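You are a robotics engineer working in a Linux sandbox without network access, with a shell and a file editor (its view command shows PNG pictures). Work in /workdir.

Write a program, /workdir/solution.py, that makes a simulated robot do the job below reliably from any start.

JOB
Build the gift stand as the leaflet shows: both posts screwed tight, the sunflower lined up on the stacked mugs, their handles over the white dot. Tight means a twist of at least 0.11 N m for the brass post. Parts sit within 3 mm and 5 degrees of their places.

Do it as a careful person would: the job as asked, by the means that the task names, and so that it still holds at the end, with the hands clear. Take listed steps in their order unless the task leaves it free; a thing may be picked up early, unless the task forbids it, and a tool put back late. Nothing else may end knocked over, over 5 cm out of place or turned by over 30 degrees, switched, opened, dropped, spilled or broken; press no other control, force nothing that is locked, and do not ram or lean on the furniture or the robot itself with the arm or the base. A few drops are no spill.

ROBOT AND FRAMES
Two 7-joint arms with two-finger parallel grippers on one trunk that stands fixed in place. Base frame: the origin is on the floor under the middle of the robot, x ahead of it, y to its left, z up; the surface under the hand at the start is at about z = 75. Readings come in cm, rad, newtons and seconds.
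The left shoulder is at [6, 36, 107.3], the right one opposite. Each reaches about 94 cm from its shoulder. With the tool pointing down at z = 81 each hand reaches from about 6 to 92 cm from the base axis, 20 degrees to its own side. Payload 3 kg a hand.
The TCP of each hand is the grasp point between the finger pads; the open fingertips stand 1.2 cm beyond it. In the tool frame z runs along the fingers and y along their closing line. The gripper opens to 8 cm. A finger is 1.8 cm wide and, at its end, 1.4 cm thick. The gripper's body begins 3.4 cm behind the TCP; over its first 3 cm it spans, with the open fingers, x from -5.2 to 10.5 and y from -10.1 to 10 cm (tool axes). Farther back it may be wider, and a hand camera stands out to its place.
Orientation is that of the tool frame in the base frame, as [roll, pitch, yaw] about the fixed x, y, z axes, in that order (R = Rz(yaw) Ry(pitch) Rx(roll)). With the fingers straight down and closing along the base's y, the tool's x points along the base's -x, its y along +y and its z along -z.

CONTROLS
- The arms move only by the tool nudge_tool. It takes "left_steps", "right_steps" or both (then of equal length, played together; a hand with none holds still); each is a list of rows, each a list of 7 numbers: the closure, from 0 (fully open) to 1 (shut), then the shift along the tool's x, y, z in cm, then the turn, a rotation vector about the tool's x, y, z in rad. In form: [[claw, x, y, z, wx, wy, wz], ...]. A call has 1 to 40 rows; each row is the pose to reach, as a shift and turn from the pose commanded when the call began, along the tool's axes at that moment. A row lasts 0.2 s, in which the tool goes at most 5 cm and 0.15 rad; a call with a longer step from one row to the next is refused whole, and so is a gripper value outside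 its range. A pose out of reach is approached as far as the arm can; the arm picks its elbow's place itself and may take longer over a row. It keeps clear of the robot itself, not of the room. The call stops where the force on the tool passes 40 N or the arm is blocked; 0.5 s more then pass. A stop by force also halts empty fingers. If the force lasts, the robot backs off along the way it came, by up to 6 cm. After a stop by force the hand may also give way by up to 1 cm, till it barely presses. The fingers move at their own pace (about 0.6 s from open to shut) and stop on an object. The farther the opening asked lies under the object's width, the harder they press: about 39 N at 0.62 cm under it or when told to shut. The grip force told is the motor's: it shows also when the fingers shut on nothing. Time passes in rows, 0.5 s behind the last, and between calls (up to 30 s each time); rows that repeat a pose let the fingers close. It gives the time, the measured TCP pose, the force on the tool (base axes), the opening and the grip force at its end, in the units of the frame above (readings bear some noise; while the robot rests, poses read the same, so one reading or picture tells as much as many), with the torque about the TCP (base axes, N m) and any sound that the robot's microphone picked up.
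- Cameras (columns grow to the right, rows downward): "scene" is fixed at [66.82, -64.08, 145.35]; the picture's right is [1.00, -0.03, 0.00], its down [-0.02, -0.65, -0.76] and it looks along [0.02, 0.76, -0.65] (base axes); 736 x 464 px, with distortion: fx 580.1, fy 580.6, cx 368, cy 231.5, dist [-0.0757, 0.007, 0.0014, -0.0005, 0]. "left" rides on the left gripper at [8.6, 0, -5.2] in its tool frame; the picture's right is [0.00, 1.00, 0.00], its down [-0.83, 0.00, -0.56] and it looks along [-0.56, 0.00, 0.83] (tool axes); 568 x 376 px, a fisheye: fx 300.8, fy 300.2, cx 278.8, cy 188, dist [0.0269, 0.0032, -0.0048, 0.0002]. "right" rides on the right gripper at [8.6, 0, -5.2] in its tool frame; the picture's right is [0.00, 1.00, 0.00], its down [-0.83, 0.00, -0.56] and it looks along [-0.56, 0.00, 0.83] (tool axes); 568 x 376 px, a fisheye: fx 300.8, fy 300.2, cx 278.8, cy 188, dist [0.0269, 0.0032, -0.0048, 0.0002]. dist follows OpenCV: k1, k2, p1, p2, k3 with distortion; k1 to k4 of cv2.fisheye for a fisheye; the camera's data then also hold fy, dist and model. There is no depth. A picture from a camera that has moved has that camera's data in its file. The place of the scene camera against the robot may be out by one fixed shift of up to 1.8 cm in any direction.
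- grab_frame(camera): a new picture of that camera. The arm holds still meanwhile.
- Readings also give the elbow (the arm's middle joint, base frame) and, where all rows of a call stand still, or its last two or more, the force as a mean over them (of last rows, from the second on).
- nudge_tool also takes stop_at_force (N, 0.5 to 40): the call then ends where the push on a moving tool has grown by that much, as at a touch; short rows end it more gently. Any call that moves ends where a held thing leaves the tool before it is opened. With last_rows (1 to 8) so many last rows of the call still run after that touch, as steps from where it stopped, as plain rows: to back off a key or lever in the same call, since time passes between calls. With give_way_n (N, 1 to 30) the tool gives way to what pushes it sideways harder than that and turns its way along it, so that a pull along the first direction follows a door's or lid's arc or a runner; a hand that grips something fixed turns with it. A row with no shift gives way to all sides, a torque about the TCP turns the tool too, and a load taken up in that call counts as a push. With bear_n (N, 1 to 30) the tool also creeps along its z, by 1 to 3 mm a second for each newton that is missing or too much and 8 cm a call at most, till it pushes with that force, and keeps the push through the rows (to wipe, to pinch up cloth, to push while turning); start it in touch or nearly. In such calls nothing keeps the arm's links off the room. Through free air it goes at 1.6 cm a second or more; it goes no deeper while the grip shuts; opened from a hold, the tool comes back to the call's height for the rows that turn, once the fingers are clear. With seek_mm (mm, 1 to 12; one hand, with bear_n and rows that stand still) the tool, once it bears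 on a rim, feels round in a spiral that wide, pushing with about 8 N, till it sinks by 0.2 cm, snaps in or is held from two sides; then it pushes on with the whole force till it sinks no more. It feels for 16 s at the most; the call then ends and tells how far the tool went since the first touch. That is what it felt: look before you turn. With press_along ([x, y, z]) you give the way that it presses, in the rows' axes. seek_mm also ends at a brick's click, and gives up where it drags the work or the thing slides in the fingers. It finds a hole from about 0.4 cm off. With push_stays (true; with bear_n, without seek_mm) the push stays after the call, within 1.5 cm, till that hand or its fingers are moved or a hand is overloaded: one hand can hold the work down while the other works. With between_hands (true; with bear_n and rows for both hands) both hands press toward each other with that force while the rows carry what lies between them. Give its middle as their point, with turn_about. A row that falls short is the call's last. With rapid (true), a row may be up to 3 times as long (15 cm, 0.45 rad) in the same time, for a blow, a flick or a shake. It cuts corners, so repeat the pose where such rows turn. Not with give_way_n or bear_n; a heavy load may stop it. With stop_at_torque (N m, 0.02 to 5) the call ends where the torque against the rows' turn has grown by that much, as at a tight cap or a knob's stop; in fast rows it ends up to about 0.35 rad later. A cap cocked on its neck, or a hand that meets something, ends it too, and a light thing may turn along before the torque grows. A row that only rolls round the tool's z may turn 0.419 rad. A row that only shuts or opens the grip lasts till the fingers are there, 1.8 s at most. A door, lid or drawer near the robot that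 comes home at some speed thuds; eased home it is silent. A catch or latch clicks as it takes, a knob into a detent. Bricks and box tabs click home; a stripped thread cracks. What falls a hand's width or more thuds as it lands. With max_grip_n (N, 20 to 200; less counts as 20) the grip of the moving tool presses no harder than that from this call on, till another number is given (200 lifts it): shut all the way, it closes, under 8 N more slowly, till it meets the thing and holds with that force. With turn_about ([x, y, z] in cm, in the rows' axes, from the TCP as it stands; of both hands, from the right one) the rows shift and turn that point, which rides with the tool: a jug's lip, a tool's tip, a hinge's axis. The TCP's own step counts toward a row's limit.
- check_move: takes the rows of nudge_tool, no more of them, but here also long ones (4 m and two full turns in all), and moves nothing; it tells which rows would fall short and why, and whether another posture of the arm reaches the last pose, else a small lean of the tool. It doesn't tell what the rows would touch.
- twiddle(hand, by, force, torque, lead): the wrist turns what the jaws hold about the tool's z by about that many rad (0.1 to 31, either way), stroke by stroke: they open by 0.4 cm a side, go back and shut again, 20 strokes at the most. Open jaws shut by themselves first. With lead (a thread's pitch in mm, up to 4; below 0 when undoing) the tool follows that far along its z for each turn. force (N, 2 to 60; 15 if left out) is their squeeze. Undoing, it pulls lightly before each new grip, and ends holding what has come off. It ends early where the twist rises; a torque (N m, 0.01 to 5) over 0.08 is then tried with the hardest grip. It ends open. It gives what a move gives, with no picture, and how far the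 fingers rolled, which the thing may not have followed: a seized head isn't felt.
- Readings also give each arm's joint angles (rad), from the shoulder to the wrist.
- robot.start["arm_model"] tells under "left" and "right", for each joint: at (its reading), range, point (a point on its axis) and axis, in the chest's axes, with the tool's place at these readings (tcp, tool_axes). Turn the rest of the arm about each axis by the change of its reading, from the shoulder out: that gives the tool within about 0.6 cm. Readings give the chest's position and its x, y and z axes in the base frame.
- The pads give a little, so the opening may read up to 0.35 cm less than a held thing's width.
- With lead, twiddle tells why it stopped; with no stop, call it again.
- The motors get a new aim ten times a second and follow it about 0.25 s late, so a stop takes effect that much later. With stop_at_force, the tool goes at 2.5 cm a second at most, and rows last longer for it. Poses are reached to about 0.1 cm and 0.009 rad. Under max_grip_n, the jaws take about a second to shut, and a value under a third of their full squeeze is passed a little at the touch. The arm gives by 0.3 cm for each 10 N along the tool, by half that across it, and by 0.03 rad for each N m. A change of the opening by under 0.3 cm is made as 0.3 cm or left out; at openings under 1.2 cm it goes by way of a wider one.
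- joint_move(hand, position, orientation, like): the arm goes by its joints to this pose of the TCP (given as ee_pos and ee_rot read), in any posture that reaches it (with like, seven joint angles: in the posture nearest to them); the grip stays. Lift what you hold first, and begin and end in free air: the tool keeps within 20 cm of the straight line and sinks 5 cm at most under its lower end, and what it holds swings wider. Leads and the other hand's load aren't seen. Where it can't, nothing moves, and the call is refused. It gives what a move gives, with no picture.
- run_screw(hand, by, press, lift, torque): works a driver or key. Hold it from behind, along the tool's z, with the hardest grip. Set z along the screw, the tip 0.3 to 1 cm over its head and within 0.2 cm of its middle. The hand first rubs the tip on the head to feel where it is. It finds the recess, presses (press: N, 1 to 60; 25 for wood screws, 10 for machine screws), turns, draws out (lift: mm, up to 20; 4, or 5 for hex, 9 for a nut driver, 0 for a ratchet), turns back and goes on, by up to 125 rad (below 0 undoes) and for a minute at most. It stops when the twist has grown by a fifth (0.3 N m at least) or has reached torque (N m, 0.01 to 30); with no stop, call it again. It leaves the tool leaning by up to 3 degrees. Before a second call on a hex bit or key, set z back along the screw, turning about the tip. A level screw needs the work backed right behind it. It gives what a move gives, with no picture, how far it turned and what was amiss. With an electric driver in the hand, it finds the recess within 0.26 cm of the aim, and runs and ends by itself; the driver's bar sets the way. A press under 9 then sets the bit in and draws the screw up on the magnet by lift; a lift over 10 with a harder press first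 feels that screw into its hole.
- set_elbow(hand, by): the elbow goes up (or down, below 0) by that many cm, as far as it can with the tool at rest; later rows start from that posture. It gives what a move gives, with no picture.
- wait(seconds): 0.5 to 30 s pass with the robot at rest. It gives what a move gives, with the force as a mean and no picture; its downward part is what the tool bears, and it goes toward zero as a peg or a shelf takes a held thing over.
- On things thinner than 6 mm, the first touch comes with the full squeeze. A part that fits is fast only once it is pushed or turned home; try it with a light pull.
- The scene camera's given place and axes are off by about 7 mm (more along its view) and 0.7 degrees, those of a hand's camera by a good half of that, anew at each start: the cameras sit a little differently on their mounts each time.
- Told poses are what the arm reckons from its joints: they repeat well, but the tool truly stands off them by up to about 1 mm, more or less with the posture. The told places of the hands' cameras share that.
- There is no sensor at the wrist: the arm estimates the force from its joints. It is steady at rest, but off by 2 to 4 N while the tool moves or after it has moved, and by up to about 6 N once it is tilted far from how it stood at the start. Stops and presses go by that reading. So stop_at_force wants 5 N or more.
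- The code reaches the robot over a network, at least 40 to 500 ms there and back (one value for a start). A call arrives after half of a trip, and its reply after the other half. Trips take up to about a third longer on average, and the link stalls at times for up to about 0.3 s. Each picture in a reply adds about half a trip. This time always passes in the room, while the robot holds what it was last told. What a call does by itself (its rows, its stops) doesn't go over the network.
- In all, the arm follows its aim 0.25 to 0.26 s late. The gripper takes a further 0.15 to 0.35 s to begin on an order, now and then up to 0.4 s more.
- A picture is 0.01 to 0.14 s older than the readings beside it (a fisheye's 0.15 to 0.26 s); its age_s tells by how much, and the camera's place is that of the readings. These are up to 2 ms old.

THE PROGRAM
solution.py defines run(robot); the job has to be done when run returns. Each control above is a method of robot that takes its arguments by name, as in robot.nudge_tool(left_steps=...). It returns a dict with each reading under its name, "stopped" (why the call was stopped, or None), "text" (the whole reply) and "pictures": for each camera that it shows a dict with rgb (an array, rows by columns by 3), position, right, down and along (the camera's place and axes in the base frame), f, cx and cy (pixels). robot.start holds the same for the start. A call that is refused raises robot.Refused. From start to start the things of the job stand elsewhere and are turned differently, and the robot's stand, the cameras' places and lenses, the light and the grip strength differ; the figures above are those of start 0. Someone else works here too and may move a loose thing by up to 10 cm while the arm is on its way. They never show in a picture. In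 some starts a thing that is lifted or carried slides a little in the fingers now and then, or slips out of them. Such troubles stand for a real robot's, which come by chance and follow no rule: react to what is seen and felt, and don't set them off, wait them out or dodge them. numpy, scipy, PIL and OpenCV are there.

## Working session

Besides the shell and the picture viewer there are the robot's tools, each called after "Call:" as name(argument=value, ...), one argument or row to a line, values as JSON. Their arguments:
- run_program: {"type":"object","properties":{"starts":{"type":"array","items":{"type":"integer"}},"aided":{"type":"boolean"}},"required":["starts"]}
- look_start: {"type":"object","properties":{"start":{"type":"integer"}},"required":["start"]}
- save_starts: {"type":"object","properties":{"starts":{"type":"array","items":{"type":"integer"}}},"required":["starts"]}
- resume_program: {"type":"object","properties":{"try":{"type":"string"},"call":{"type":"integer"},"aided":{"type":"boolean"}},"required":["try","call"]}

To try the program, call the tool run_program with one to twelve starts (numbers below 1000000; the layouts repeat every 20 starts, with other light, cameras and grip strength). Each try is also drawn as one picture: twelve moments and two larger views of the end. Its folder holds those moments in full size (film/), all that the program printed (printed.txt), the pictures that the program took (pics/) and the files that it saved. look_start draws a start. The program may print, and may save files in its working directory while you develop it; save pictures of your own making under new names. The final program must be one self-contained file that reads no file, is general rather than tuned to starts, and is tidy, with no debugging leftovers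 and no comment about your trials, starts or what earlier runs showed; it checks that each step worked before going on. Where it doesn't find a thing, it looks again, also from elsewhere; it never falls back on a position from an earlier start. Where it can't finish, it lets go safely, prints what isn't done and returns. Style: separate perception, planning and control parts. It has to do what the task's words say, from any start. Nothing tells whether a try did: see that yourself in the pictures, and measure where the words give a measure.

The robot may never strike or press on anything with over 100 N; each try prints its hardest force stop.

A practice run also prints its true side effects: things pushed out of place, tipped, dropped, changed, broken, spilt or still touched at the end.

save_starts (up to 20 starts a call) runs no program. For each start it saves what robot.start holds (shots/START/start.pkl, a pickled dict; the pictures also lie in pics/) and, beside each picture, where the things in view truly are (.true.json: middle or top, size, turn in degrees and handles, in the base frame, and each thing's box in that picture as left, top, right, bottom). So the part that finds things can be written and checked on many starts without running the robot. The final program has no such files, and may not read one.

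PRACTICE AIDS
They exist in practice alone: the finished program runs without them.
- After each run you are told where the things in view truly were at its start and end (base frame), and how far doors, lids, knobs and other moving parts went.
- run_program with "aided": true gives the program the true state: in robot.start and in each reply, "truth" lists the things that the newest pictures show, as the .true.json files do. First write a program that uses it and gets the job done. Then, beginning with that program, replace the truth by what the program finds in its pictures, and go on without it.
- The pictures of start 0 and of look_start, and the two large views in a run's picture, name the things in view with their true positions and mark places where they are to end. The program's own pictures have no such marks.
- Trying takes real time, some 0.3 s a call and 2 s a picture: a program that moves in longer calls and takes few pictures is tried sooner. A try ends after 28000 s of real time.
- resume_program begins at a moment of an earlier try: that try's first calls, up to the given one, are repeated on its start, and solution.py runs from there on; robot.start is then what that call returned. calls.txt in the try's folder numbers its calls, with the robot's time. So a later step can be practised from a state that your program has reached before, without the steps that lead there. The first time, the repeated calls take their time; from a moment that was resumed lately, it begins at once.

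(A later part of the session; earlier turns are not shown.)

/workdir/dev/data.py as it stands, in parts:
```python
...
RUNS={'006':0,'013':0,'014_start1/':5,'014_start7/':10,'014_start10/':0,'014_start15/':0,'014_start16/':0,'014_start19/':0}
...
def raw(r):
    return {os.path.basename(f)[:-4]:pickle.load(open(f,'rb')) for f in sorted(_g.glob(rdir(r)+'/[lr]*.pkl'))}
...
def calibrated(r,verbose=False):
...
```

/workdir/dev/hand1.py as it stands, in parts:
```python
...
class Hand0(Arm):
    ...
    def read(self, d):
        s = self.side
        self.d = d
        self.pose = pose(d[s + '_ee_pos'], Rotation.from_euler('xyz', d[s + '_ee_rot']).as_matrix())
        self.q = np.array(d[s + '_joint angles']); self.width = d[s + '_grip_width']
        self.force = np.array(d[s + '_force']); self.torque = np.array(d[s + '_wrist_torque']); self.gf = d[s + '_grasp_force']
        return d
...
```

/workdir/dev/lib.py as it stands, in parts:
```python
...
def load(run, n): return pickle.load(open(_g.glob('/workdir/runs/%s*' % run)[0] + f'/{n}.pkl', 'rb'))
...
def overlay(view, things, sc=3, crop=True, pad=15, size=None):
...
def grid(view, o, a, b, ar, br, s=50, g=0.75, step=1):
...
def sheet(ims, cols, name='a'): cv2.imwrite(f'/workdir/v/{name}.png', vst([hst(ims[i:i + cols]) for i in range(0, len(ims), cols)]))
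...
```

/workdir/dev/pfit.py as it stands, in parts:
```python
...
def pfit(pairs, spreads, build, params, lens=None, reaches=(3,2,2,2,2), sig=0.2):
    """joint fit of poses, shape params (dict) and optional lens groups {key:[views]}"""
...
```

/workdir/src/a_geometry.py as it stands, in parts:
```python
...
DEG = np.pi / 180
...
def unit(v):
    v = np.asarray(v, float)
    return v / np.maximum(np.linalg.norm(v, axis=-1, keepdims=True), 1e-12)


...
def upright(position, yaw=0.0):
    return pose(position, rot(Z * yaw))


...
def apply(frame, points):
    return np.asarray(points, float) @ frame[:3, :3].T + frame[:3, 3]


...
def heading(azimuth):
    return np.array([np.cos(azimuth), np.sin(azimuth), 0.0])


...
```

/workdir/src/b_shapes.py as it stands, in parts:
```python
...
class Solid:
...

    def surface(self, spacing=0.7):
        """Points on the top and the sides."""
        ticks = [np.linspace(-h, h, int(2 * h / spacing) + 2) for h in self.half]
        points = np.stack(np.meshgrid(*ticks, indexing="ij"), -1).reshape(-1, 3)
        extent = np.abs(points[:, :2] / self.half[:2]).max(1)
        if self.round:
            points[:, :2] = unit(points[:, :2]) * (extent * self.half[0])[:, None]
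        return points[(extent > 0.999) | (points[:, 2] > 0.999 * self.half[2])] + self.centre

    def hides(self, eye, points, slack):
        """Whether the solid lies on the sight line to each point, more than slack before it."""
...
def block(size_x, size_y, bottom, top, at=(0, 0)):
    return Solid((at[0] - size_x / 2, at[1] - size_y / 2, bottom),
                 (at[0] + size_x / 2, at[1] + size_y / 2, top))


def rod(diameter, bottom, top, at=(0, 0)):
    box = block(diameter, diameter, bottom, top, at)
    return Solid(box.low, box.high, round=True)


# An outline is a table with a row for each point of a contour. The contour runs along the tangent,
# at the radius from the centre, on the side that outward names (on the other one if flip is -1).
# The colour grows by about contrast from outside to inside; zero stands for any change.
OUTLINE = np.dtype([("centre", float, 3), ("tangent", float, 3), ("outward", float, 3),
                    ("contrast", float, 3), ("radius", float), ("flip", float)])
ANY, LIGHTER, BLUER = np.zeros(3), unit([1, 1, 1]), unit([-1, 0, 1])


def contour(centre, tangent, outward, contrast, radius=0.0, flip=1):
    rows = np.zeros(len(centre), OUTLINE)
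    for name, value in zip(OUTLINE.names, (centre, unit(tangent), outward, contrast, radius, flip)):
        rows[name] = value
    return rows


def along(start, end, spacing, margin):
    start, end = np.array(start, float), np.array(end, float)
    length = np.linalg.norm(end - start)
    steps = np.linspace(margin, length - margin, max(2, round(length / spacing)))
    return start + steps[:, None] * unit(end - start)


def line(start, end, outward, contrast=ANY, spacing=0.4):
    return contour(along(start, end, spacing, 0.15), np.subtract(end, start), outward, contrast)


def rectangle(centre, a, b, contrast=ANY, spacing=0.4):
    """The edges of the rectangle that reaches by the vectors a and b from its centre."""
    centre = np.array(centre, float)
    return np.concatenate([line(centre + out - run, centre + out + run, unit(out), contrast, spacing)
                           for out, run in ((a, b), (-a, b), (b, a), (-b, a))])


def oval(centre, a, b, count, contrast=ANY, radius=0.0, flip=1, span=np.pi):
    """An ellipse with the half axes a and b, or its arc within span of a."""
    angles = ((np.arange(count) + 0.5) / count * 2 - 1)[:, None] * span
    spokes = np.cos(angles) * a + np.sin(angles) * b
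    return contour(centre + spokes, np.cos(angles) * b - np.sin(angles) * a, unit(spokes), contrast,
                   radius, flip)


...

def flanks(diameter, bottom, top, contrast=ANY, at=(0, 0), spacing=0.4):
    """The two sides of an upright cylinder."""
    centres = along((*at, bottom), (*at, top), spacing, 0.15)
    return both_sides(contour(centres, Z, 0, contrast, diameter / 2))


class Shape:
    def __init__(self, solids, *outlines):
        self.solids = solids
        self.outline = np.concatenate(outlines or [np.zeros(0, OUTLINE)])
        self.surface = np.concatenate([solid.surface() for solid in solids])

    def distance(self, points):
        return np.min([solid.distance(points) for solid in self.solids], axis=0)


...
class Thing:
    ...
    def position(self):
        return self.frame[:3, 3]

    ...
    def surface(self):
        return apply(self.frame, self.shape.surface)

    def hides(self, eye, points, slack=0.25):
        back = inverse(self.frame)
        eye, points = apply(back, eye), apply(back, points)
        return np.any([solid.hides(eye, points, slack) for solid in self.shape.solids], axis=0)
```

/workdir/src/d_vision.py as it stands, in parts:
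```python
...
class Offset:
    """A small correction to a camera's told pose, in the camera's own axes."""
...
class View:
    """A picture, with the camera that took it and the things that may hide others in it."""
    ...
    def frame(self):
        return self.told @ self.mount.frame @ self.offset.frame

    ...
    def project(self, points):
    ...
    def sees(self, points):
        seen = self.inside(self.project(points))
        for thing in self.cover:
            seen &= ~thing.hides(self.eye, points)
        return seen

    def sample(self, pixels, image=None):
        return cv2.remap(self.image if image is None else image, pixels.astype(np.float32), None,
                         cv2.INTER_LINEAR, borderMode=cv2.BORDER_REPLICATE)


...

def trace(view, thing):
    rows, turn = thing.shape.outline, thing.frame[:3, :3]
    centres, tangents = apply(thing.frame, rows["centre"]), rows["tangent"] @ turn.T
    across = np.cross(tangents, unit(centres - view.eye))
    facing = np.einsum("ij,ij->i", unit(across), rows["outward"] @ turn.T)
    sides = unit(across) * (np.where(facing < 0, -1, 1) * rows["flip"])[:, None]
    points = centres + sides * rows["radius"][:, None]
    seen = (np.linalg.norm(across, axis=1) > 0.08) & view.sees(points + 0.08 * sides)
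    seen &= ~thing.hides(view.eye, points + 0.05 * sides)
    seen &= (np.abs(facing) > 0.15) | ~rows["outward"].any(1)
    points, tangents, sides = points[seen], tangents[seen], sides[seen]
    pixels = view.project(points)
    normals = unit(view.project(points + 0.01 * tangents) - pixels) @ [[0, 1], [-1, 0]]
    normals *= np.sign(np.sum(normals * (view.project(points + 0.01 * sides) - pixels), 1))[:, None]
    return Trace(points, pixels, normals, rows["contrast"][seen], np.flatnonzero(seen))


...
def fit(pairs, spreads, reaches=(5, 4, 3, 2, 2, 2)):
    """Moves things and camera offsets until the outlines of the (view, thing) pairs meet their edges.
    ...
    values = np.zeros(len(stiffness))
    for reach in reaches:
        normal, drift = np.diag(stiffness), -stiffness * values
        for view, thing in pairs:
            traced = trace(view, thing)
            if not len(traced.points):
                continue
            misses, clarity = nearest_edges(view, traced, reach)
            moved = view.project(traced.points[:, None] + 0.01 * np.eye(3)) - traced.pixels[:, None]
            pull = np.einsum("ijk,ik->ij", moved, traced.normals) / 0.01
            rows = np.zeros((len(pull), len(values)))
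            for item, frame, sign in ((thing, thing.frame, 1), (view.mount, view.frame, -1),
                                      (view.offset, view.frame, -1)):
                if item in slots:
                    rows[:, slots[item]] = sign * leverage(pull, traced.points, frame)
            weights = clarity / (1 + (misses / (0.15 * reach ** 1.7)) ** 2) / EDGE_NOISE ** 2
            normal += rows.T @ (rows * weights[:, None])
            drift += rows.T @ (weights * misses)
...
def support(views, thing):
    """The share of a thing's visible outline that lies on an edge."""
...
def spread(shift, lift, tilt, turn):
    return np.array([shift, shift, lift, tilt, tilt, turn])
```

View /workdir/v/b.png

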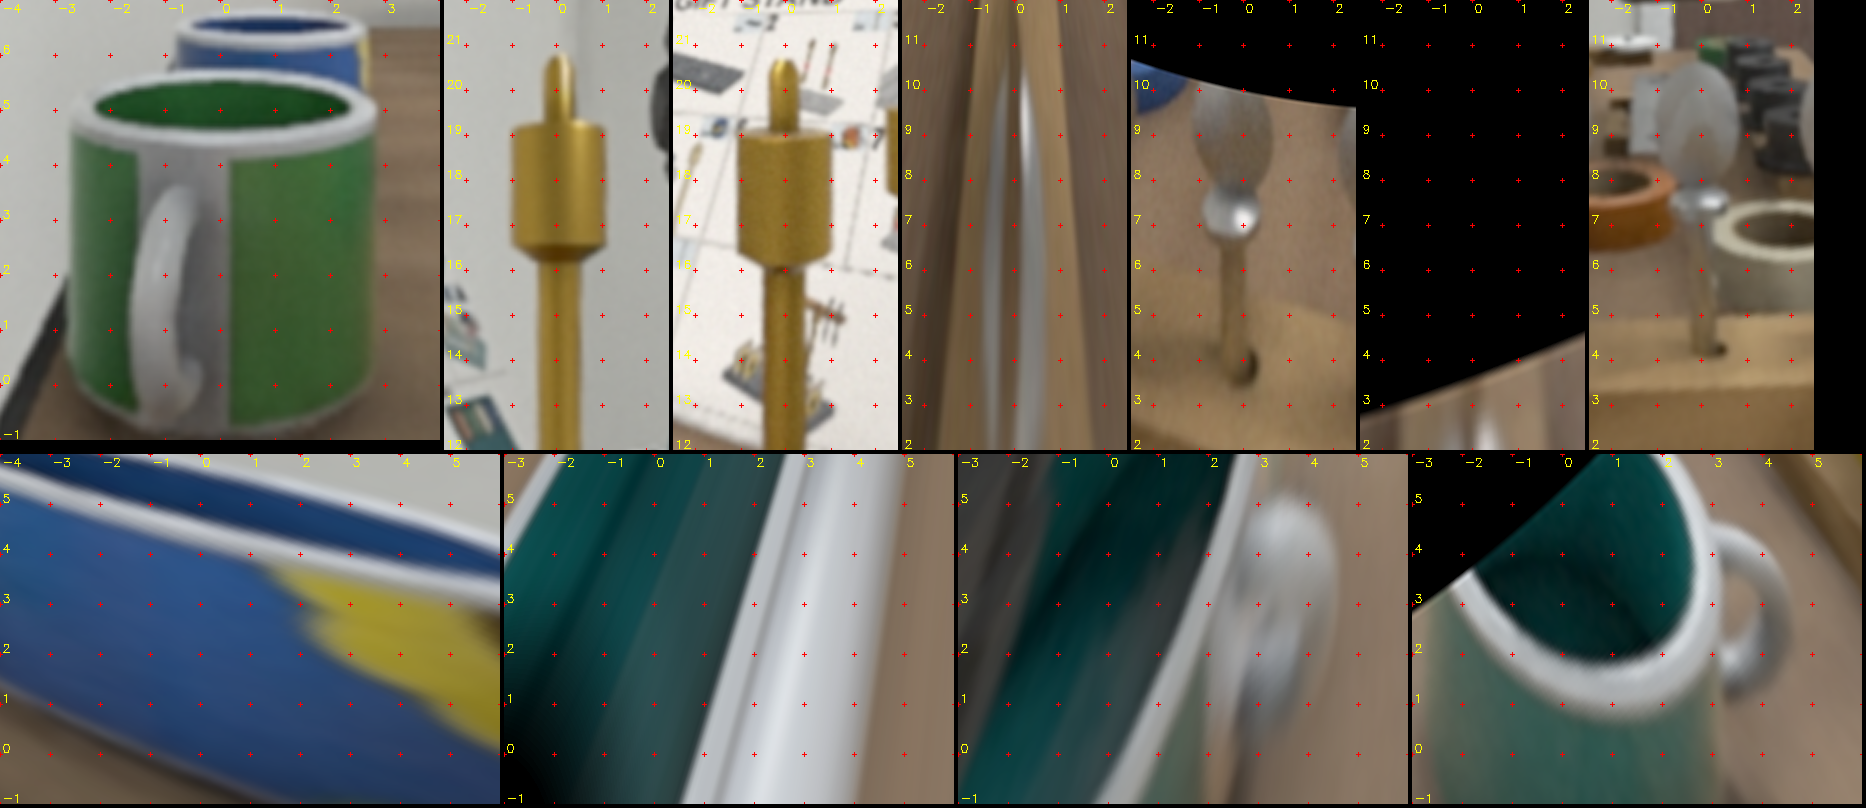

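View /workdir/v/a.png

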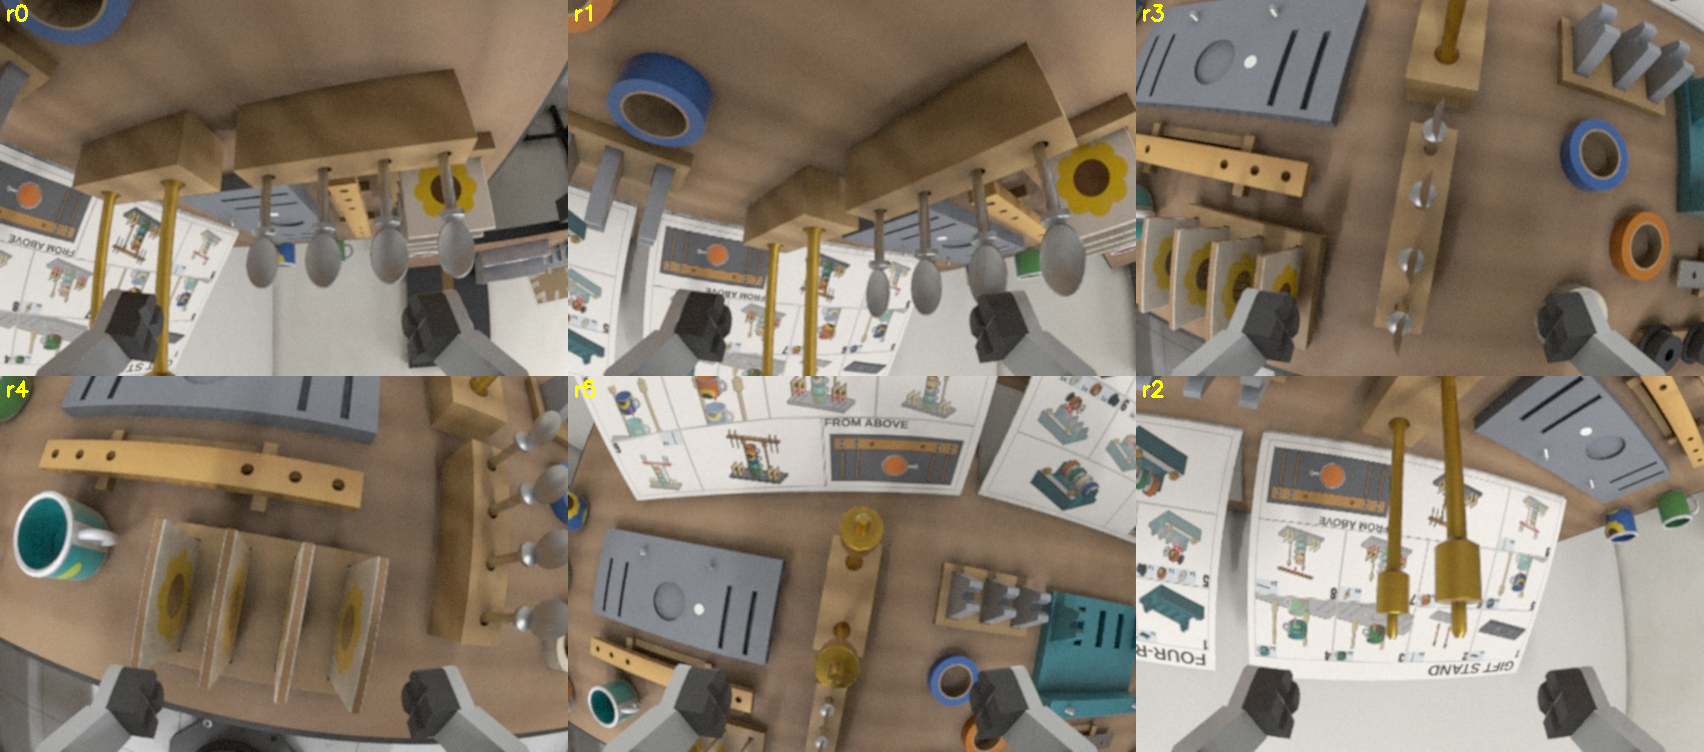

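```bash
cd /workdir; python3 - <<'E'
import re
s=open('src/b_shapes.py').read()
a=s.index('# An outline is a table'); b=s.index('class Shape:')
new='''# An outline is a table with a row for each point of a contour. The contour runs along the tangent,
# at the radius from the centre, on the side that outward names (on the other one if flip is -1).
# The colour grows by about contrast from outside to inside; zero stands for any change.
# A row with a face shows only from the side to which that face points.
OUTLINE = np.dtype([("centre", float, 3), ("tangent", float, 3), ("outward", float, 3),
                    ("contrast", float, 3), ("face", float, 3), ("radius", float), ("flip", float)])
ANY, LIGHTER, BLUER, YELLOWER = np.zeros(3), unit([1, 1, 1]), unit([-1, 0, 1]), unit([1, 1, -2])


def contour(centre, tangent, outward, contrast=ANY, face=0, radius=0.0):
    rows = np.zeros(len(centre), OUTLINE)
    for name, value in zip(OUTLINE.names, (centre, unit(tangent), outward, contrast, face, radius, 1)):
        rows[name] = value
    return rows


def along(start, end, spacing):
    start, end = np.array(start, float), np.array(end, float)
    length = np.linalg.norm(end - start)
    steps = np.linspace(0.15, length - 0.15, max(2, round(length / spacing)))
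    return start + steps[:, None] * unit(end - start)


def line(start, end, outward, spacing=0.4, **look):
    return contour(along(start, end, spacing), np.subtract(end, start), outward, **look)


def sides_of(a, b):
    return (a, b), (-a, b), (b, a), (-b, a)


def rectangle(centre, a, b, spacing=0.4, **look):
    """The edges of the rectangle that reaches by the vectors a and b from its centre."""
    return np.concatenate([line(centre + out - run, centre + out + run, unit(out), spacing, **look)
                           for out, run in sides_of(a, b)])


def box_edges(box, spacing=0.8, **look):
    """The edges of a box's top, and those of its bottom where they show."""
    top, bottom = box.centre + box.half * Z, box.centre - box.half * Z
    a, b = box.half * X, box.half * Y
    return np.concatenate([rectangle(top, a, b, spacing, **look), *(
        line(bottom + out - run, bottom + out + run, unit(out) - Z, 2 * spacing, face=unit(out))
        for out, run in sides_of(a, b))])


def oval(centre, a, b, count, span=np.pi, **look):
    """An ellipse with the half axes a and b, or its arc within span of a."""
    angles = ((np.arange(count) + 0.5) / count * 2 - 1)[:, None] * span
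    spokes = np.cos(angles) * a + np.sin(angles) * b
    return contour(centre + spokes, np.cos(angles) * b - np.sin(angles) * a, unit(spokes), **look)


def circle(centre, diameter, count, **look):
    return oval(centre, X * diameter / 2, Y * diameter / 2, count, **look)


def tube(rows):
    """The two sides of a round rod that runs along a contour."""
    rows = np.concatenate([rows, rows])
    rows["flip"][::2], rows["outward"] = -1, 0
    rows[len(rows) // 2:]["flip"] = -rows[:len(rows) // 2]["flip"]
    return rows


def flanks(diameter, bottom, top, spacing=0.4, **look):
    return tube(line(bottom * Z, top * Z, 0, spacing, radius=diameter / 2, **look))


'''
new=new.replace('''    rows = np.concatenate([rows, rows])
    rows["flip"][::2], rows["outward"] = -1, 0
    rows[len(rows) // 2:]["flip"] = -rows[:len(rows) // 2]["flip"]
    return rows
''','''    rows = np.repeat(rows, 2)
    rows["flip"][::2], rows["outward"] = -1, 0
    return rows
''').replace('''def flanks(''','''def moved(rows, frame):
    rows = rows.copy()
    rows["centre"] = apply(frame, rows["centre"])
    for name in ("tangent", "outward", "face"):
        rows[name] = rows[name] @ frame[:3, :3].T
    return rows


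def flanks(''')
s=s[:a]+new+s[b:]
s=s.replace("def surface(self, spacing=0.7):","def surface(self, spacing=0.6):")
open('src/b_shapes.py','w').write(s)

s=open('src/d_vision.py').read()
a=s.index('def trace('); b=s.index('    points, tangents, sides = points[seen]')
s=s[:a]+'''def trace(view, thing):
    rows = moved(thing.shape.outline, thing.frame)
    sight, tangents = unit(rows["centre"] - view.eye), rows["tangent"]
    across = np.cross(tangents, sight)
    facing = np.sum(unit(across) * rows["outward"], 1)
    sides = unit(across) * (np.where(facing < 0, -1, 1) * rows["flip"])[:, None]
    points = rows["centre"] + sides * rows["radius"][:, None]
    seen = (np.linalg.norm(across, axis=1) > 0.08) & view.sees(points + 0.08 * sides)
    seen &= ~thing.hides(view.eye, points + 0.05 * sides)
    seen &= (np.abs(facing) > 0.15) | ~rows["outward"].any(1)
    seen &= (np.sum(rows["face"] * sight, 1) < -0.15) | ~rows["face"].any(1)
'''+s[b:]
s=s.replace("moved = view.project(traced.points[:, None]","shifts = view.project(traced.points[:, None]").replace('"ijk,ik->ij", moved,','"ijk,ik->ij", shifts,')
open('src/d_vision.py','w').write(s)
E
cat > src/c_kit.py <<'E'


# ======================================================================================
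# The kit: the parts' dimensions, and their places on the base as the leaflet gives them
# ======================================================================================

STUDS = [(3.6, 5.0), (3.6, -5.0)]
RECESS = (-1.4, 0.0)
SLOTS = [(-1.6, y) for y in (7.6, 10.6, -7.6, -10.6)]
BASE = Shape(
    [block(11.6, 26, -2, 0), *(rod(0.55, 0, 1.2, stud) for stud in STUDS)],
    rectangle((0, 0, 0), 5.8 * X, 13 * Y, 0.8),
    circle((-1.4, -4.3, 0.04), 1.2, 24, contrast=LIGHTER),
    *(rectangle((*slot, 0), 3.56 * X, 0.3 * Y, contrast=-LIGHTER) for slot in SLOTS))

PADS = Shape(
    [block(0.1, 0.1, -20, -19)],
    *(edge for side in (4.9, -4.9) for edge in (
        line((0.875, side, -0.5), (0.875, side, 0.91), side * Y, 0.17, contrast=-LIGHTER),
        line((0.875, side, -0.5), (-0.875, side, -0.5), side * Y, 0.2, contrast=-LIGHTER),
        line((0.875, 0.84 * side, 0.91), (0.875, side, 0.91), X + Z, 0.15),
        line((-1.04, 0.84 * side, -0.5), (-1.04, side, -0.5), -X - Z, 0.2))))
E
cat > dev/shp.py <<'E'
from pfit import *
def mug(rc=2.55,rt=.21,zc=4.8,d=5.5,hx=2.75,ha=1.4,hb=1.25,hz=2.5,hr=.3,sw=19*DEG*2.75):
    a=sw/2.75
    return Shape([rod(5.5,0,4.85),block(1.7,.6,1,4,(3.6,0))],
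      tube(circle((0,0,zc),2*rc,36,radius=rt,contrast=LIGHTER)), flanks(d,.6,4.5),
      tube(oval((hx,0,hz),ha*X,hb*Z,14,1.25,radius=hr)),
      *(line(2.76*heading(s*a)+.6*Z,2.76*heading(s*a)+4.5*Z,s*heading(s*a+np.pi/2),face=heading(s*a)) for s in (1,-1)))
def post(ds=1.0,dk=2.15,dp=.66,zt=19.1,zb=16.4,dv=1.3,zv=3.0,tip=20.6):
    Y_=dict(contrast=YELLOWER)
    return Shape([rod(1.3,0,3),rod(1,3,16.3),rod(2.1,16.3,19.1),rod(.66,19.1,20.6)],
      flanks(ds,3.3,15.9,.6,**Y_),flanks(dk,16.5,19.1,.25,**Y_),flanks(dp,19.1,20.2,.25,**Y_),flanks(dv,0,2.9,.2,**Y_),
      circle((0,0,zt),dk,20),circle((0,0,0),dv,16,**Y_))
def coaster(w=3.5,h=3.5,c=.15,f=1.25,t=.25):
    o=3.5*Z
    return Shape([block(7,.5,0,7)],
      *(oval(o+s*t*Y,f*X,f*Z,24,contrast=-LIGHTER,face=s*Y) for s in (1,-1)),
      *(line(o+out-run+s*c*Y,o+out+run+s*c*Y,s*Y,contrast=-LIGHTER,face=unit(out)) for s in (1,-1) for out,run in sides_of(w*X,h*Z)),
      *(line(o+out-run+s*t*Y,o+out+run+s*t*Y,unit(out),face=-unit(out)) for s in (1,-1) for out,run in sides_of(w*X,h*Z)))
def spoon(a=.85,c=1.4,zb=8.9,dc=.95,zc=7.4,dh=.5):
    return Shape([rod(.5,0,7.2),rod(1.3,7.2,7.6),block(1.5,.4,7.6,10.4)],
      oval((0,0,zb),c*Z,a*X,24,2.6,radius=.1,contrast=BLUER),circle((0,0,zc),dc,20,radius=.18,contrast=BLUER),flanks(dh,.2,7.1))
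def bar(w=2.4,l=24.4,t=1.2,d=.78,u1=5,u2=8,u3=10.7):
    b=block(w,l,0,t)
    return Shape([block(2.4,24.4,0,1.2)],box_edges(b,contrast=LIGHTER),*(circle((0,s*u,t),d,12,contrast=-LIGHTER) for u in (u1,u2,u3) for s in (1,-1)))
def rack(sx,sy,h): b=block(sx,sy,0,h); return Shape([b],box_edges(b))
def rest(u=6,w=1,l=5,h=1.2,bx=2.1,bw=1,bh=1.2):
    bs=[block(l,w,0,h,(0,u)),block(l,w,0,h,(0,-u)),block(bw,2*u-w,0,bh,(bx,0))]
    return Shape(bs,*(box_edges(b,.5) for b in bs))
def T(truth,k): return [t for t in truth if k in t['name']]
E
cat > /tmp/m.py <<'E'
from shp import *
C={r:calibrated(r) for r in RUNS}
pickle.dump({r:({n:(v.mount.frame,v.offset.frame) for n,v in c[0].items()},c[1].frame) for r,c in C.items()},open('dev/cal.pkl','wb'))
def job(build,params,things,sp,minpts=30,show=(),runs=RUNS,**kw):
    pairs=[];S={}
    for r in runs:
        V,base,truth,use=C[r]
        for t in things(truth,base):
            t.shape=build(**params); vs=[v for n,v in V.items() if n[1:]!='0' or r=='006']; vs=[v for v in vs if len(trace(v,t).points)>minpts]
            if not vs: continue
            fit([(v,t) for v in vs],{t:sp},(3,2,2))
            vs=[v for v in vs if support([v],t)>.4]
            if len(vs)<2: continue
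            pairs+=[(v,t) for v in vs]; S[t]=sp
    print(build.__name__,len(S),len(pairs),end=' '); pfit(pairs,S,build,params,**kw)
    pairs.sort(key=lambda p:np.linalg.norm(p[0].eye-p[1].position))
    print('   support',np.percentile([support([v],t) for v,t in pairs],[10,50,90]))
    return [overlay(v,[t],size=(300,260),pad=8) for v,t in pairs[::max(1,len(pairs)//12)][:6]]
import inspect
P=lambda f,*skip:{k:v.default for k,v in inspect.signature(f).parameters.items() if k not in skip}
ims=[]
ims+=job(mug,P(mug,'hx'),lambda tr,b:[Thing('m',None,upright(np.r_[t['centre'][:2],75]-.85*heading(t['yaw']*DEG),t['yaw']*DEG)) for t in T(tr,'mug')],spread(.2,.001,.001,.03))
ims+=job(post,P(post,'zb','dv','zv','tip'),lambda tr,b:[Thing('m',None,upright(np.r_[t['centre'][:2],75.4])) for t in T(tr,'brass')],spread(.2,.001,.01,.001))
ims+=job(coaster,P(coaster,'t'),lambda tr,b:[Thing('m',None,upright(np.r_[t['centre'][:2],75.4])) for t in T(tr,'coaster')],spread(.2,.001,.01,.01))
ims+=job(spoon,P(spoon),lambda tr,b:[Thing('m',None,upright(np.r_[t['centre'][:2],75.4])) for t in T(tr,'spoon')],spread(.2,.001,.03,.05),15)
ims+=job(bar,P(bar),lambda tr,b:[Thing('m',None,upright(np.r_[t['centre'][:2],t['foot_top_z'][0]],(t['yaw']+90)*DEG)) for t in T(tr,'bamboo')],spread(.2,.001,.001,.02))
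sheet(ims,6)
E
time ./py /tmp/m.py
```

```text
mug 30 187 rc=2.545(0.001) rt=0.218(0.001) zc=5.010(0.004) d=5.505(0.008) ha=1.513(0.009) hb=1.398(0.015) hz=2.817(0.012) hr=0.303(0.003) sw=0.732(0.006) | mad px 0.262
   support [0.82 0.92 0.99]
post 0 0 Traceback (most recent call last):
  File "/tmp/m.py", line 23, in <module>
    ims+=job(post,P(post,'zb','dv','zv','tip'),lambda tr,b:[Thing('m',None,upright(np.r_[t['centre'][:2],75.4])) for t in T(tr,'brass')],spread(.2,.001,.01,.001))
         ~~~^^^^^^^^^^^^^^^^^^^^^^^^^^^^^^^^^^^^^^^^^^^^^^^^^^^^^^^^^^^^^^^^^^^^^^^^^^^^^^^^^^^^^^^^^^^^^^^^^^^^^^^^^^^^^^^^^^^^^^^^^^^^^^^^^^^^^^^^^^^^^^^^^^^^^^
  File "/tmp/m.py", line 15, in job
    print(build.__name__,len(S),len(pairs),end=' '); pfit(pairs,S,build,params,**kw)
                                                     ~~~~^^^^^^^^^^^^^^^^^^^^^^^^^^^
  File "/workdir/dev/pfit.py", line 8, in pfit
    st=np.r_[1 / np.maximum(np.concatenate(list(spreads.values())), 1e-5) ** 2,[1/sig**2]*len(keys),[1/3**2]*(3*len(lens))]
                            ~~~~~~~~~~~~~~^^^^^^^^^^^^^^^^^^^^^^^^
ValueError: need at least one array to concatenate

real	0m15.677s
user	0m13.471s
sys	0m2.028s
```

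View /workdir/v/a.png

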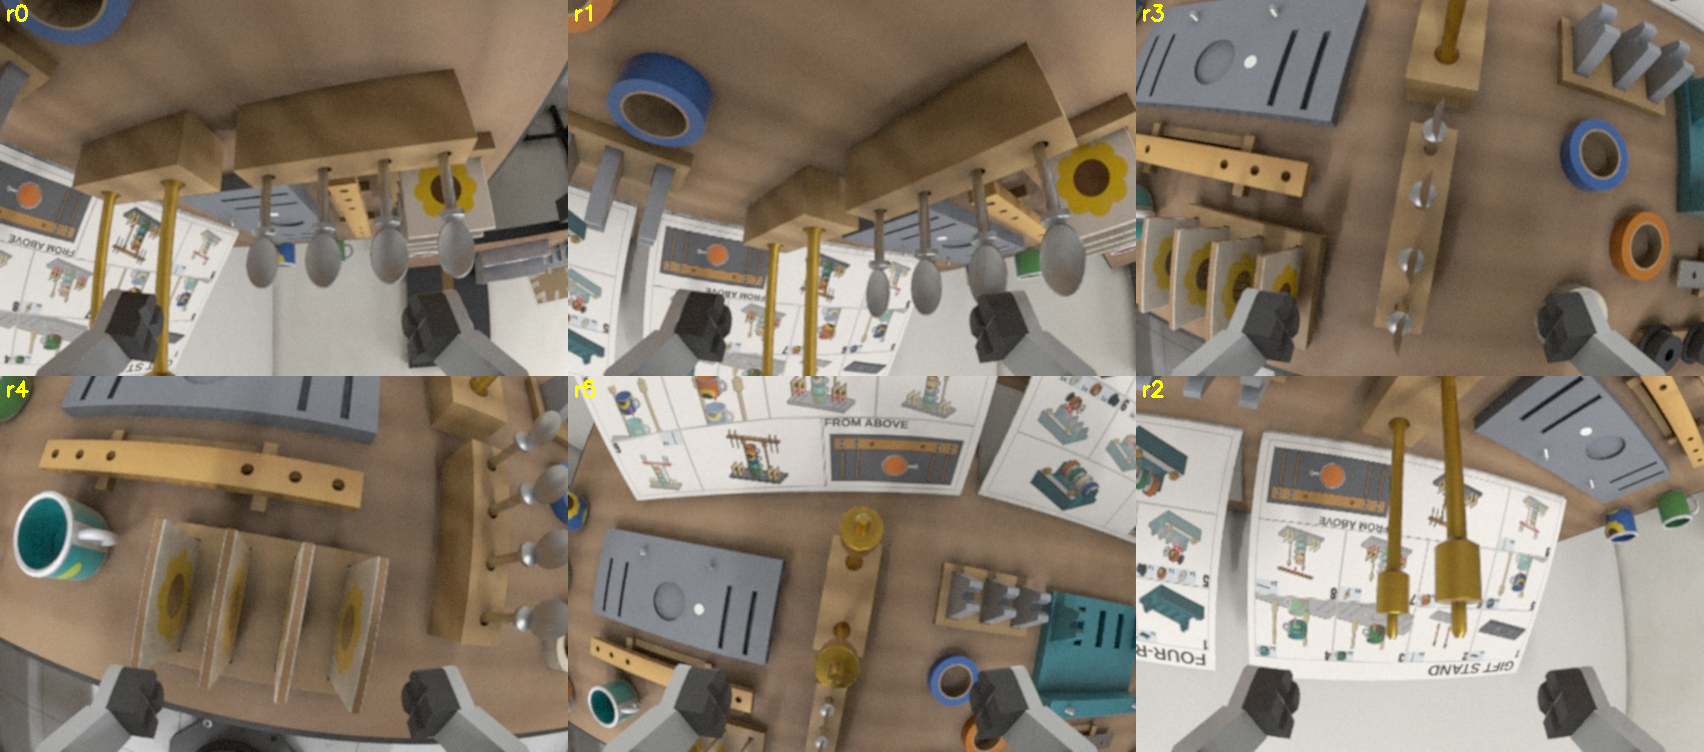

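```bash
cd /workdir; cat > /tmp/m2.py <<'E'
from shp import *
V,base,truth,use=calibrated('014_start1/')
print([(t['name'],t['centre']) for t in truth if 'post' in t['name']])
t=Thing('p',post(),upright((81.8,-12,75.4)))
for n,v in V.items(): print(n,len(trace(v,t).points),round(support([v],t),2),end='; ')
E
./py /tmp/m2.py
```

```text
[('brass post', [81.8, -12.0, 85.7]), ('brass post', [88.6, -12.0, 85.7])]
l0 126 0.14; l1 125 0.25; l2 99 0.46; l3 65 0.27; l4 62 0.24; r0 124 0.24; r1 126 0.23; r2 123 0.23; r3 118 0.25; r4 122 0.14; 
```

```bash
cd /workdir; cat >> /tmp/m2.py <<'E'
sheet([overlay(V[n],[t],size=(460,420),pad=8) for n in ('l2','r1','r2','r4')],4)
v=V['r2'];tr=trace(v,t);i=10
print((v.sample(tr.pixels[i:i+1,None]+np.arange(-6,7)[:,None]*tr.normals[i:i+1,None])[0]*255).round().T)
E
./py /tmp/m2.py | tail -3
```

```text
l0 126 0.14; l1 125 0.25; l2 99 0.46; l3 65 0.27; l4 62 0.24; r0 124 0.24; r1 126 0.23; r2 123 0.23; r3 118 0.25; r4 122 0.14; [[ 84.  76.  73.  74.  80.  94. 112. 124. 129. 132. 133. 132. 133.]
 [ 51.  46.  43.  45.  51.  65.  83.  95.  99. 101. 101.  99. 101.]
 [  5.   3.   3.   6.  13.  28.  46.  57.  60.  62.  62.  61.  62.]]
```

View /workdir/v/a.png

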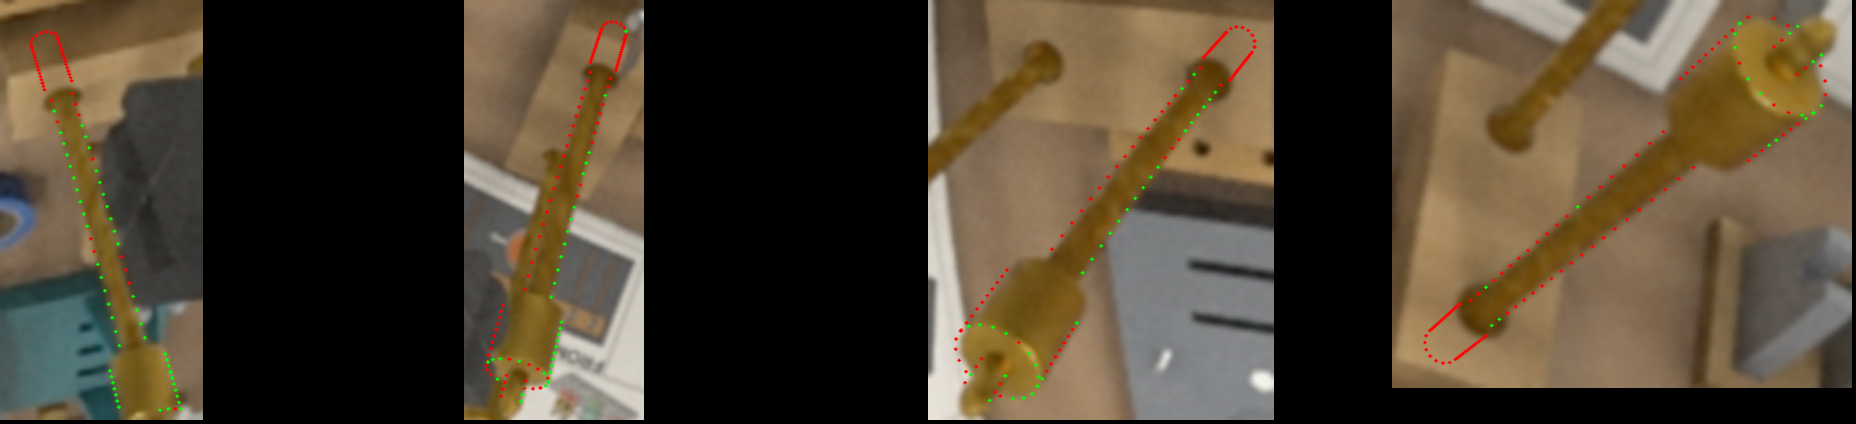

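```bash
cd /workdir; sed -i 's/ANY, LIGHTER, BLUER, YELLOWER = np.zeros(3), unit(\[1, 1, 1\]), unit(\[-1, 0, 1\]), unit(\[1, 1, -2\])/ANY, LIGHTER, MORE_BLUE = np.zeros(3), unit([1, 1, 1]), np.array([0.0, 0.0, 1.0])/' src/b_shapes.py; sed -i 's/contrast=YELLOWER/contrast=-MORE_BLUE/; s/contrast=BLUER/contrast=MORE_BLUE/g; s/def mug(.*/def mug(rc=2.545,rt=.218,zc=5.0,d=5.5,hx=2.75,ha=1.5,hb=1.4,hz=2.8,hr=.3,sw=.73):/; s/rod(5.5,0,4.85)/rod(5.5,0,5)/' dev/shp.py
python3 - <<'E'
s=open('/tmp/m.py').read()
s=s.replace("import inspect","""import inspect
for r,(V,base,truth,use) in C.items():
    s=RUNS[r]; cov=[Thing('a',rack(11.8,5,4),upright((85.2,-17+s,75))),Thing('a',rack(13,3,4.4),upright((69.85,-17+s,75))),Thing('a',rack(9,13.4,1.6),upright((63.2,-4+s,75)))]+[Thing('c',coaster(),upright((63.2,y+s,75.4))) for y in (.9,-2.4,-5.7,-9)]
    for v in V.values(): v.cover=cov""")
s=s.replace("sheet(ims,6)","""ims+=job(rack,dict(sx=11.8,sy=5,h=4),lambda tr,b:[Thing('m',None,upright((85.2,b.position[1]-20.5,75)))],spread(.2,.001,.001,.02))[:2]
ims+=job(rack,dict(sx=13,sy=3,h=4.4),lambda tr,b:[Thing('m',None,upright((69.85,b.position[1]-20.5,75)))],spread(.2,.001,.001,.02))[:2]
ims+=job(rack,dict(sx=9,sy=13.4,h=1.6),lambda tr,b:[Thing('m',None,upright((63.2,b.position[1]-7.5,75)))],spread(.2,.001,.001,.02))[:2]
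ims+=job(rest,P(rest),lambda tr,b:[Thing('m',None,upright((71.6,b.position[1],75)))],spread(.2,.001,.001,.02),runs=['014_start1/','014_start10/','014_start15/','014_start16/'])
sheet(ims,6)""").replace("if len(vs)<2: continue","if len(vs)<2: continue").replace("support([v],t)>.4","support([v],t)>.3").replace("size=(300,260)","size=(300,200)")
open('/tmp/m.py','w').write(s)
E
time ./py /tmp/m.py
```

```text
mug 33 221 rc=2.544(0.001) rt=0.219(0.001) zc=5.022(0.003) d=5.463(0.009) ha=1.521(0.008) hb=1.398(0.013) hz=2.848(0.010) hr=0.299(0.003) sw=0.729(0.006) | mad px 0.274
   support [0.65 0.92 0.99]
post 16 88 ds=0.945(0.005) dk=2.104(0.005) dp=0.665(0.010) zt=19.041(0.005) | mad px 0.324
   support [0.46 0.71 0.89]
coaster 32 200 w=3.474(0.003) h=3.626(0.006) c=0.144(0.003) f=1.257(0.003) | mad px 0.355
   support [0.44 0.63 0.79]
spoon 32 202 a=0.862(0.007) c=1.655(0.013) zb=8.866(0.011) dc=0.863(0.008) zc=7.590(0.008) dh=0.580(0.006) | mad px 0.346
   support [0.4  0.59 0.72]
bar 8 72 w=2.442(0.004) l=24.423(0.015) t=1.271(0.004) d=0.731(0.004) u1=4.997(0.005) u2=7.998(0.005) u3=10.696(0.005) | mad px 0.220
   support [0.69 0.93 1.  ]
rack 8 58 sx=11.619(0.015) sy=5.003(0.009) h=4.027(0.008) | mad px 0.261
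   support [0.67 0.77 0.87]
rack 8 57 sx=13.031(0.014) sy=3.004(0.007) h=4.531(0.007) | mad px 0.222
   support [0.71 0.81 0.88]
rack 8 62 sx=9.003(0.008) sy=13.175(0.015) h=1.617(0.013) | mad px 0.303
   support [0.48 0.63 0.86]
rest 4 32 u=6.002(0.004) w=0.954(0.008) l=4.956(0.017) h=1.188(0.009) bx=2.011(0.009) bw=0.950(0.007) bh=0.402(0.015) | mad px 0.201
   support [0.87 0.97 0.99]
real	0m42.844s
user	0m41.324s
sys	0m1.469s
```

View /workdir/v/a.png

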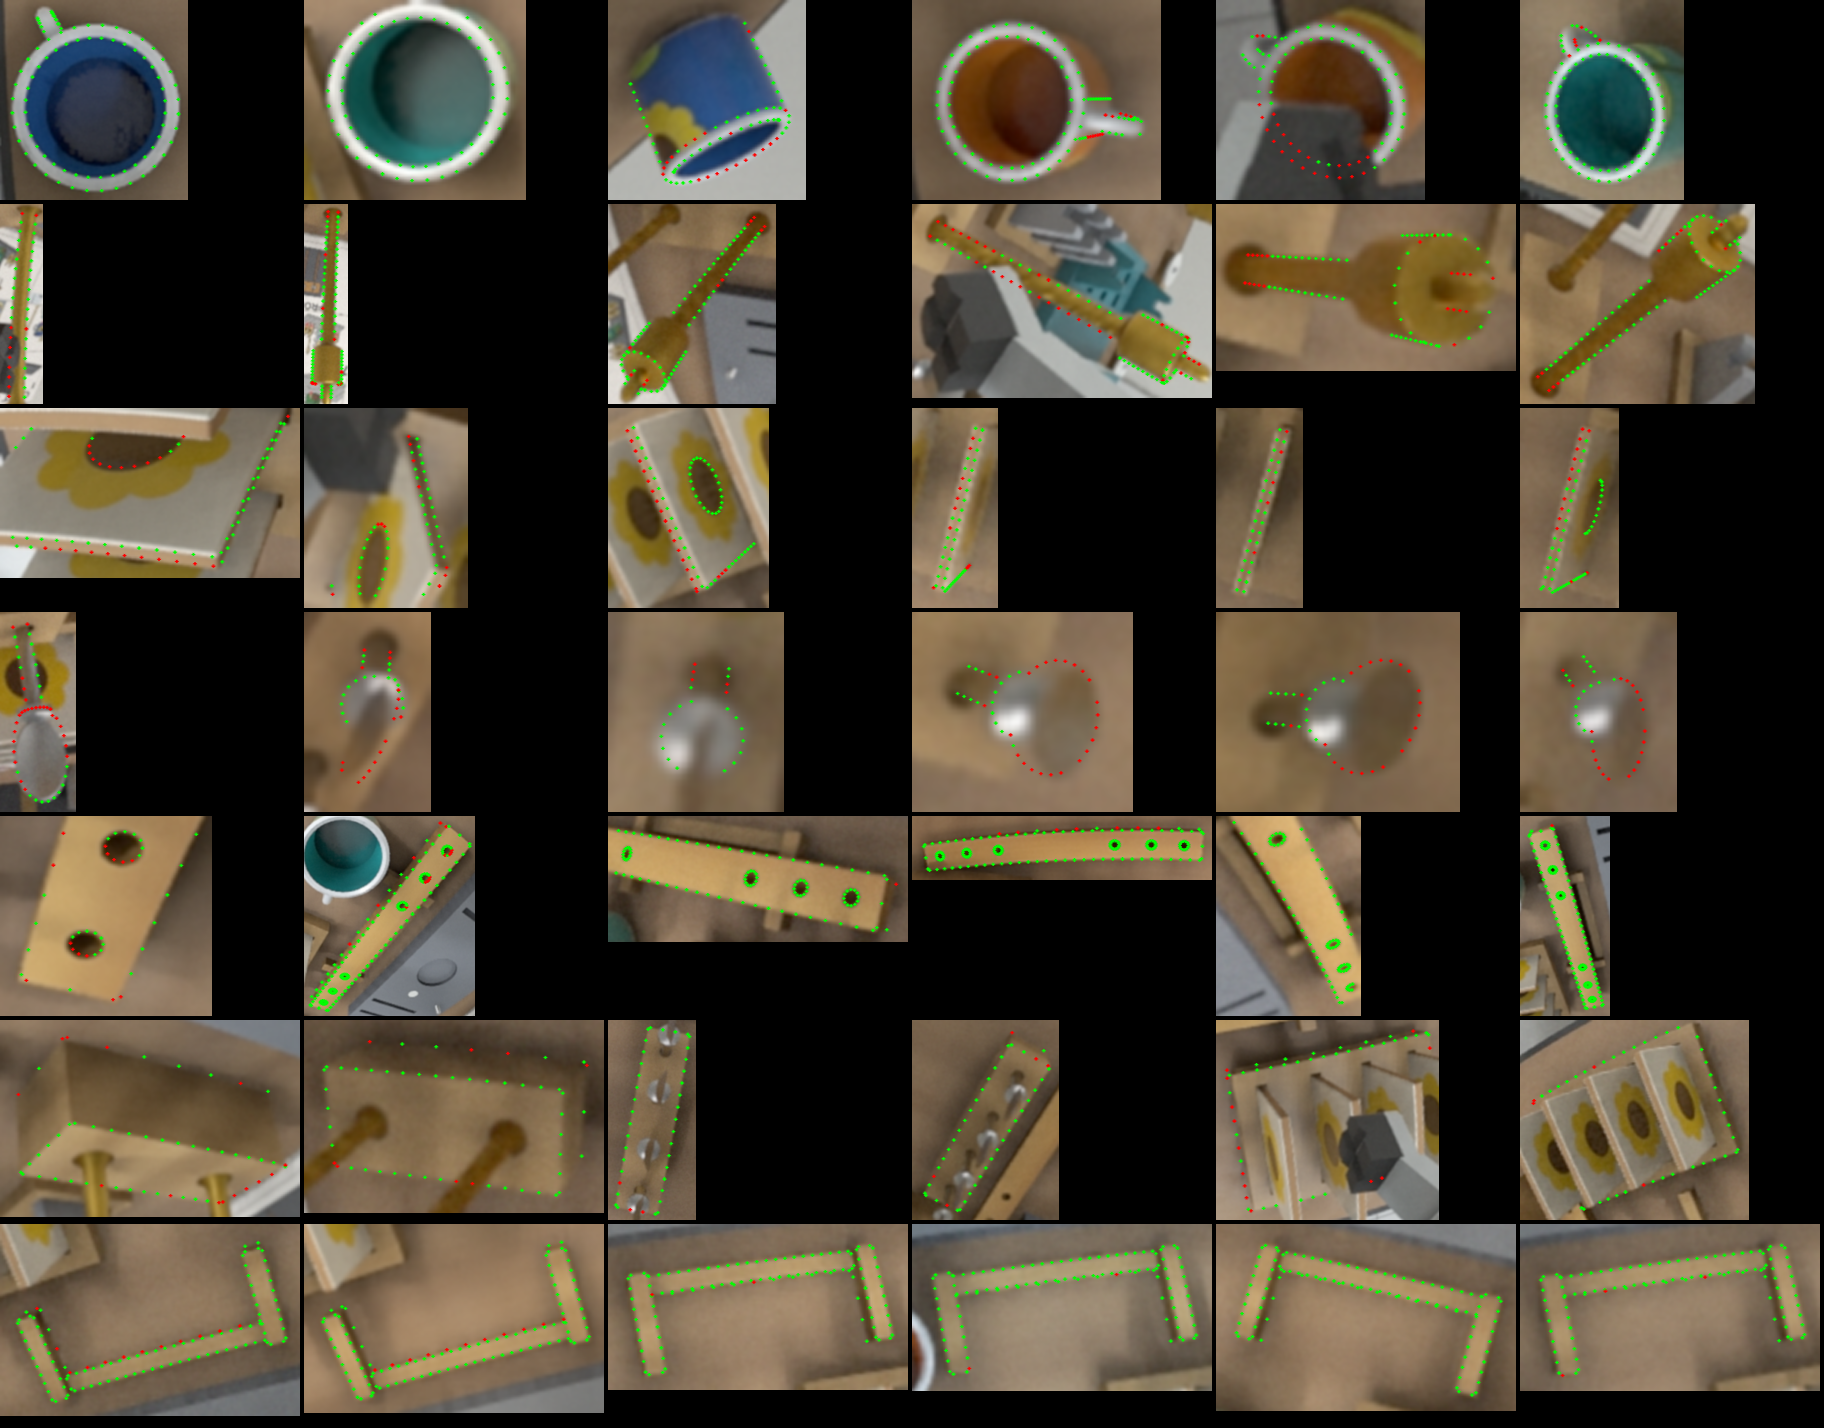

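```bash
cd /workdir; cat >> dev/data.py <<'E'
def quick(r):
    D=raw(r); cal,b=pickle.load(open('/workdir/dev/cal.pkl','rb'))[r]; M={'l':Offset(),'r':Offset()}; V={}
    for n,d in D.items():
        V[n]=View(d,M[n[0]]); M[n[0]].frame,V[n].offset.frame=cal[n]
    truth={}
    for d in D.values():
        for t in d['truth'] or []: truth[(t['name'],tuple(np.round(t['centre'])))]=t
    return V,Thing('base',BASE,b),list(truth.values())
E
cat > /tmp/m.py <<'E'
from shp import *
ims=[]
for r,ns in (('006',('r2','r5','l3','l4')),('014_start15/',('l1','l2','l3','r3'))):
    V,base,truth=quick(r)
    for n in ns: ims.append(grid(V[n],(97,0,75),-Y,unit([.7,0,1]),(-26,30),(-4,36),8,step=5))
sheet(ims,4)
E
./py /tmp/m.py
```

```text
(no output)
```

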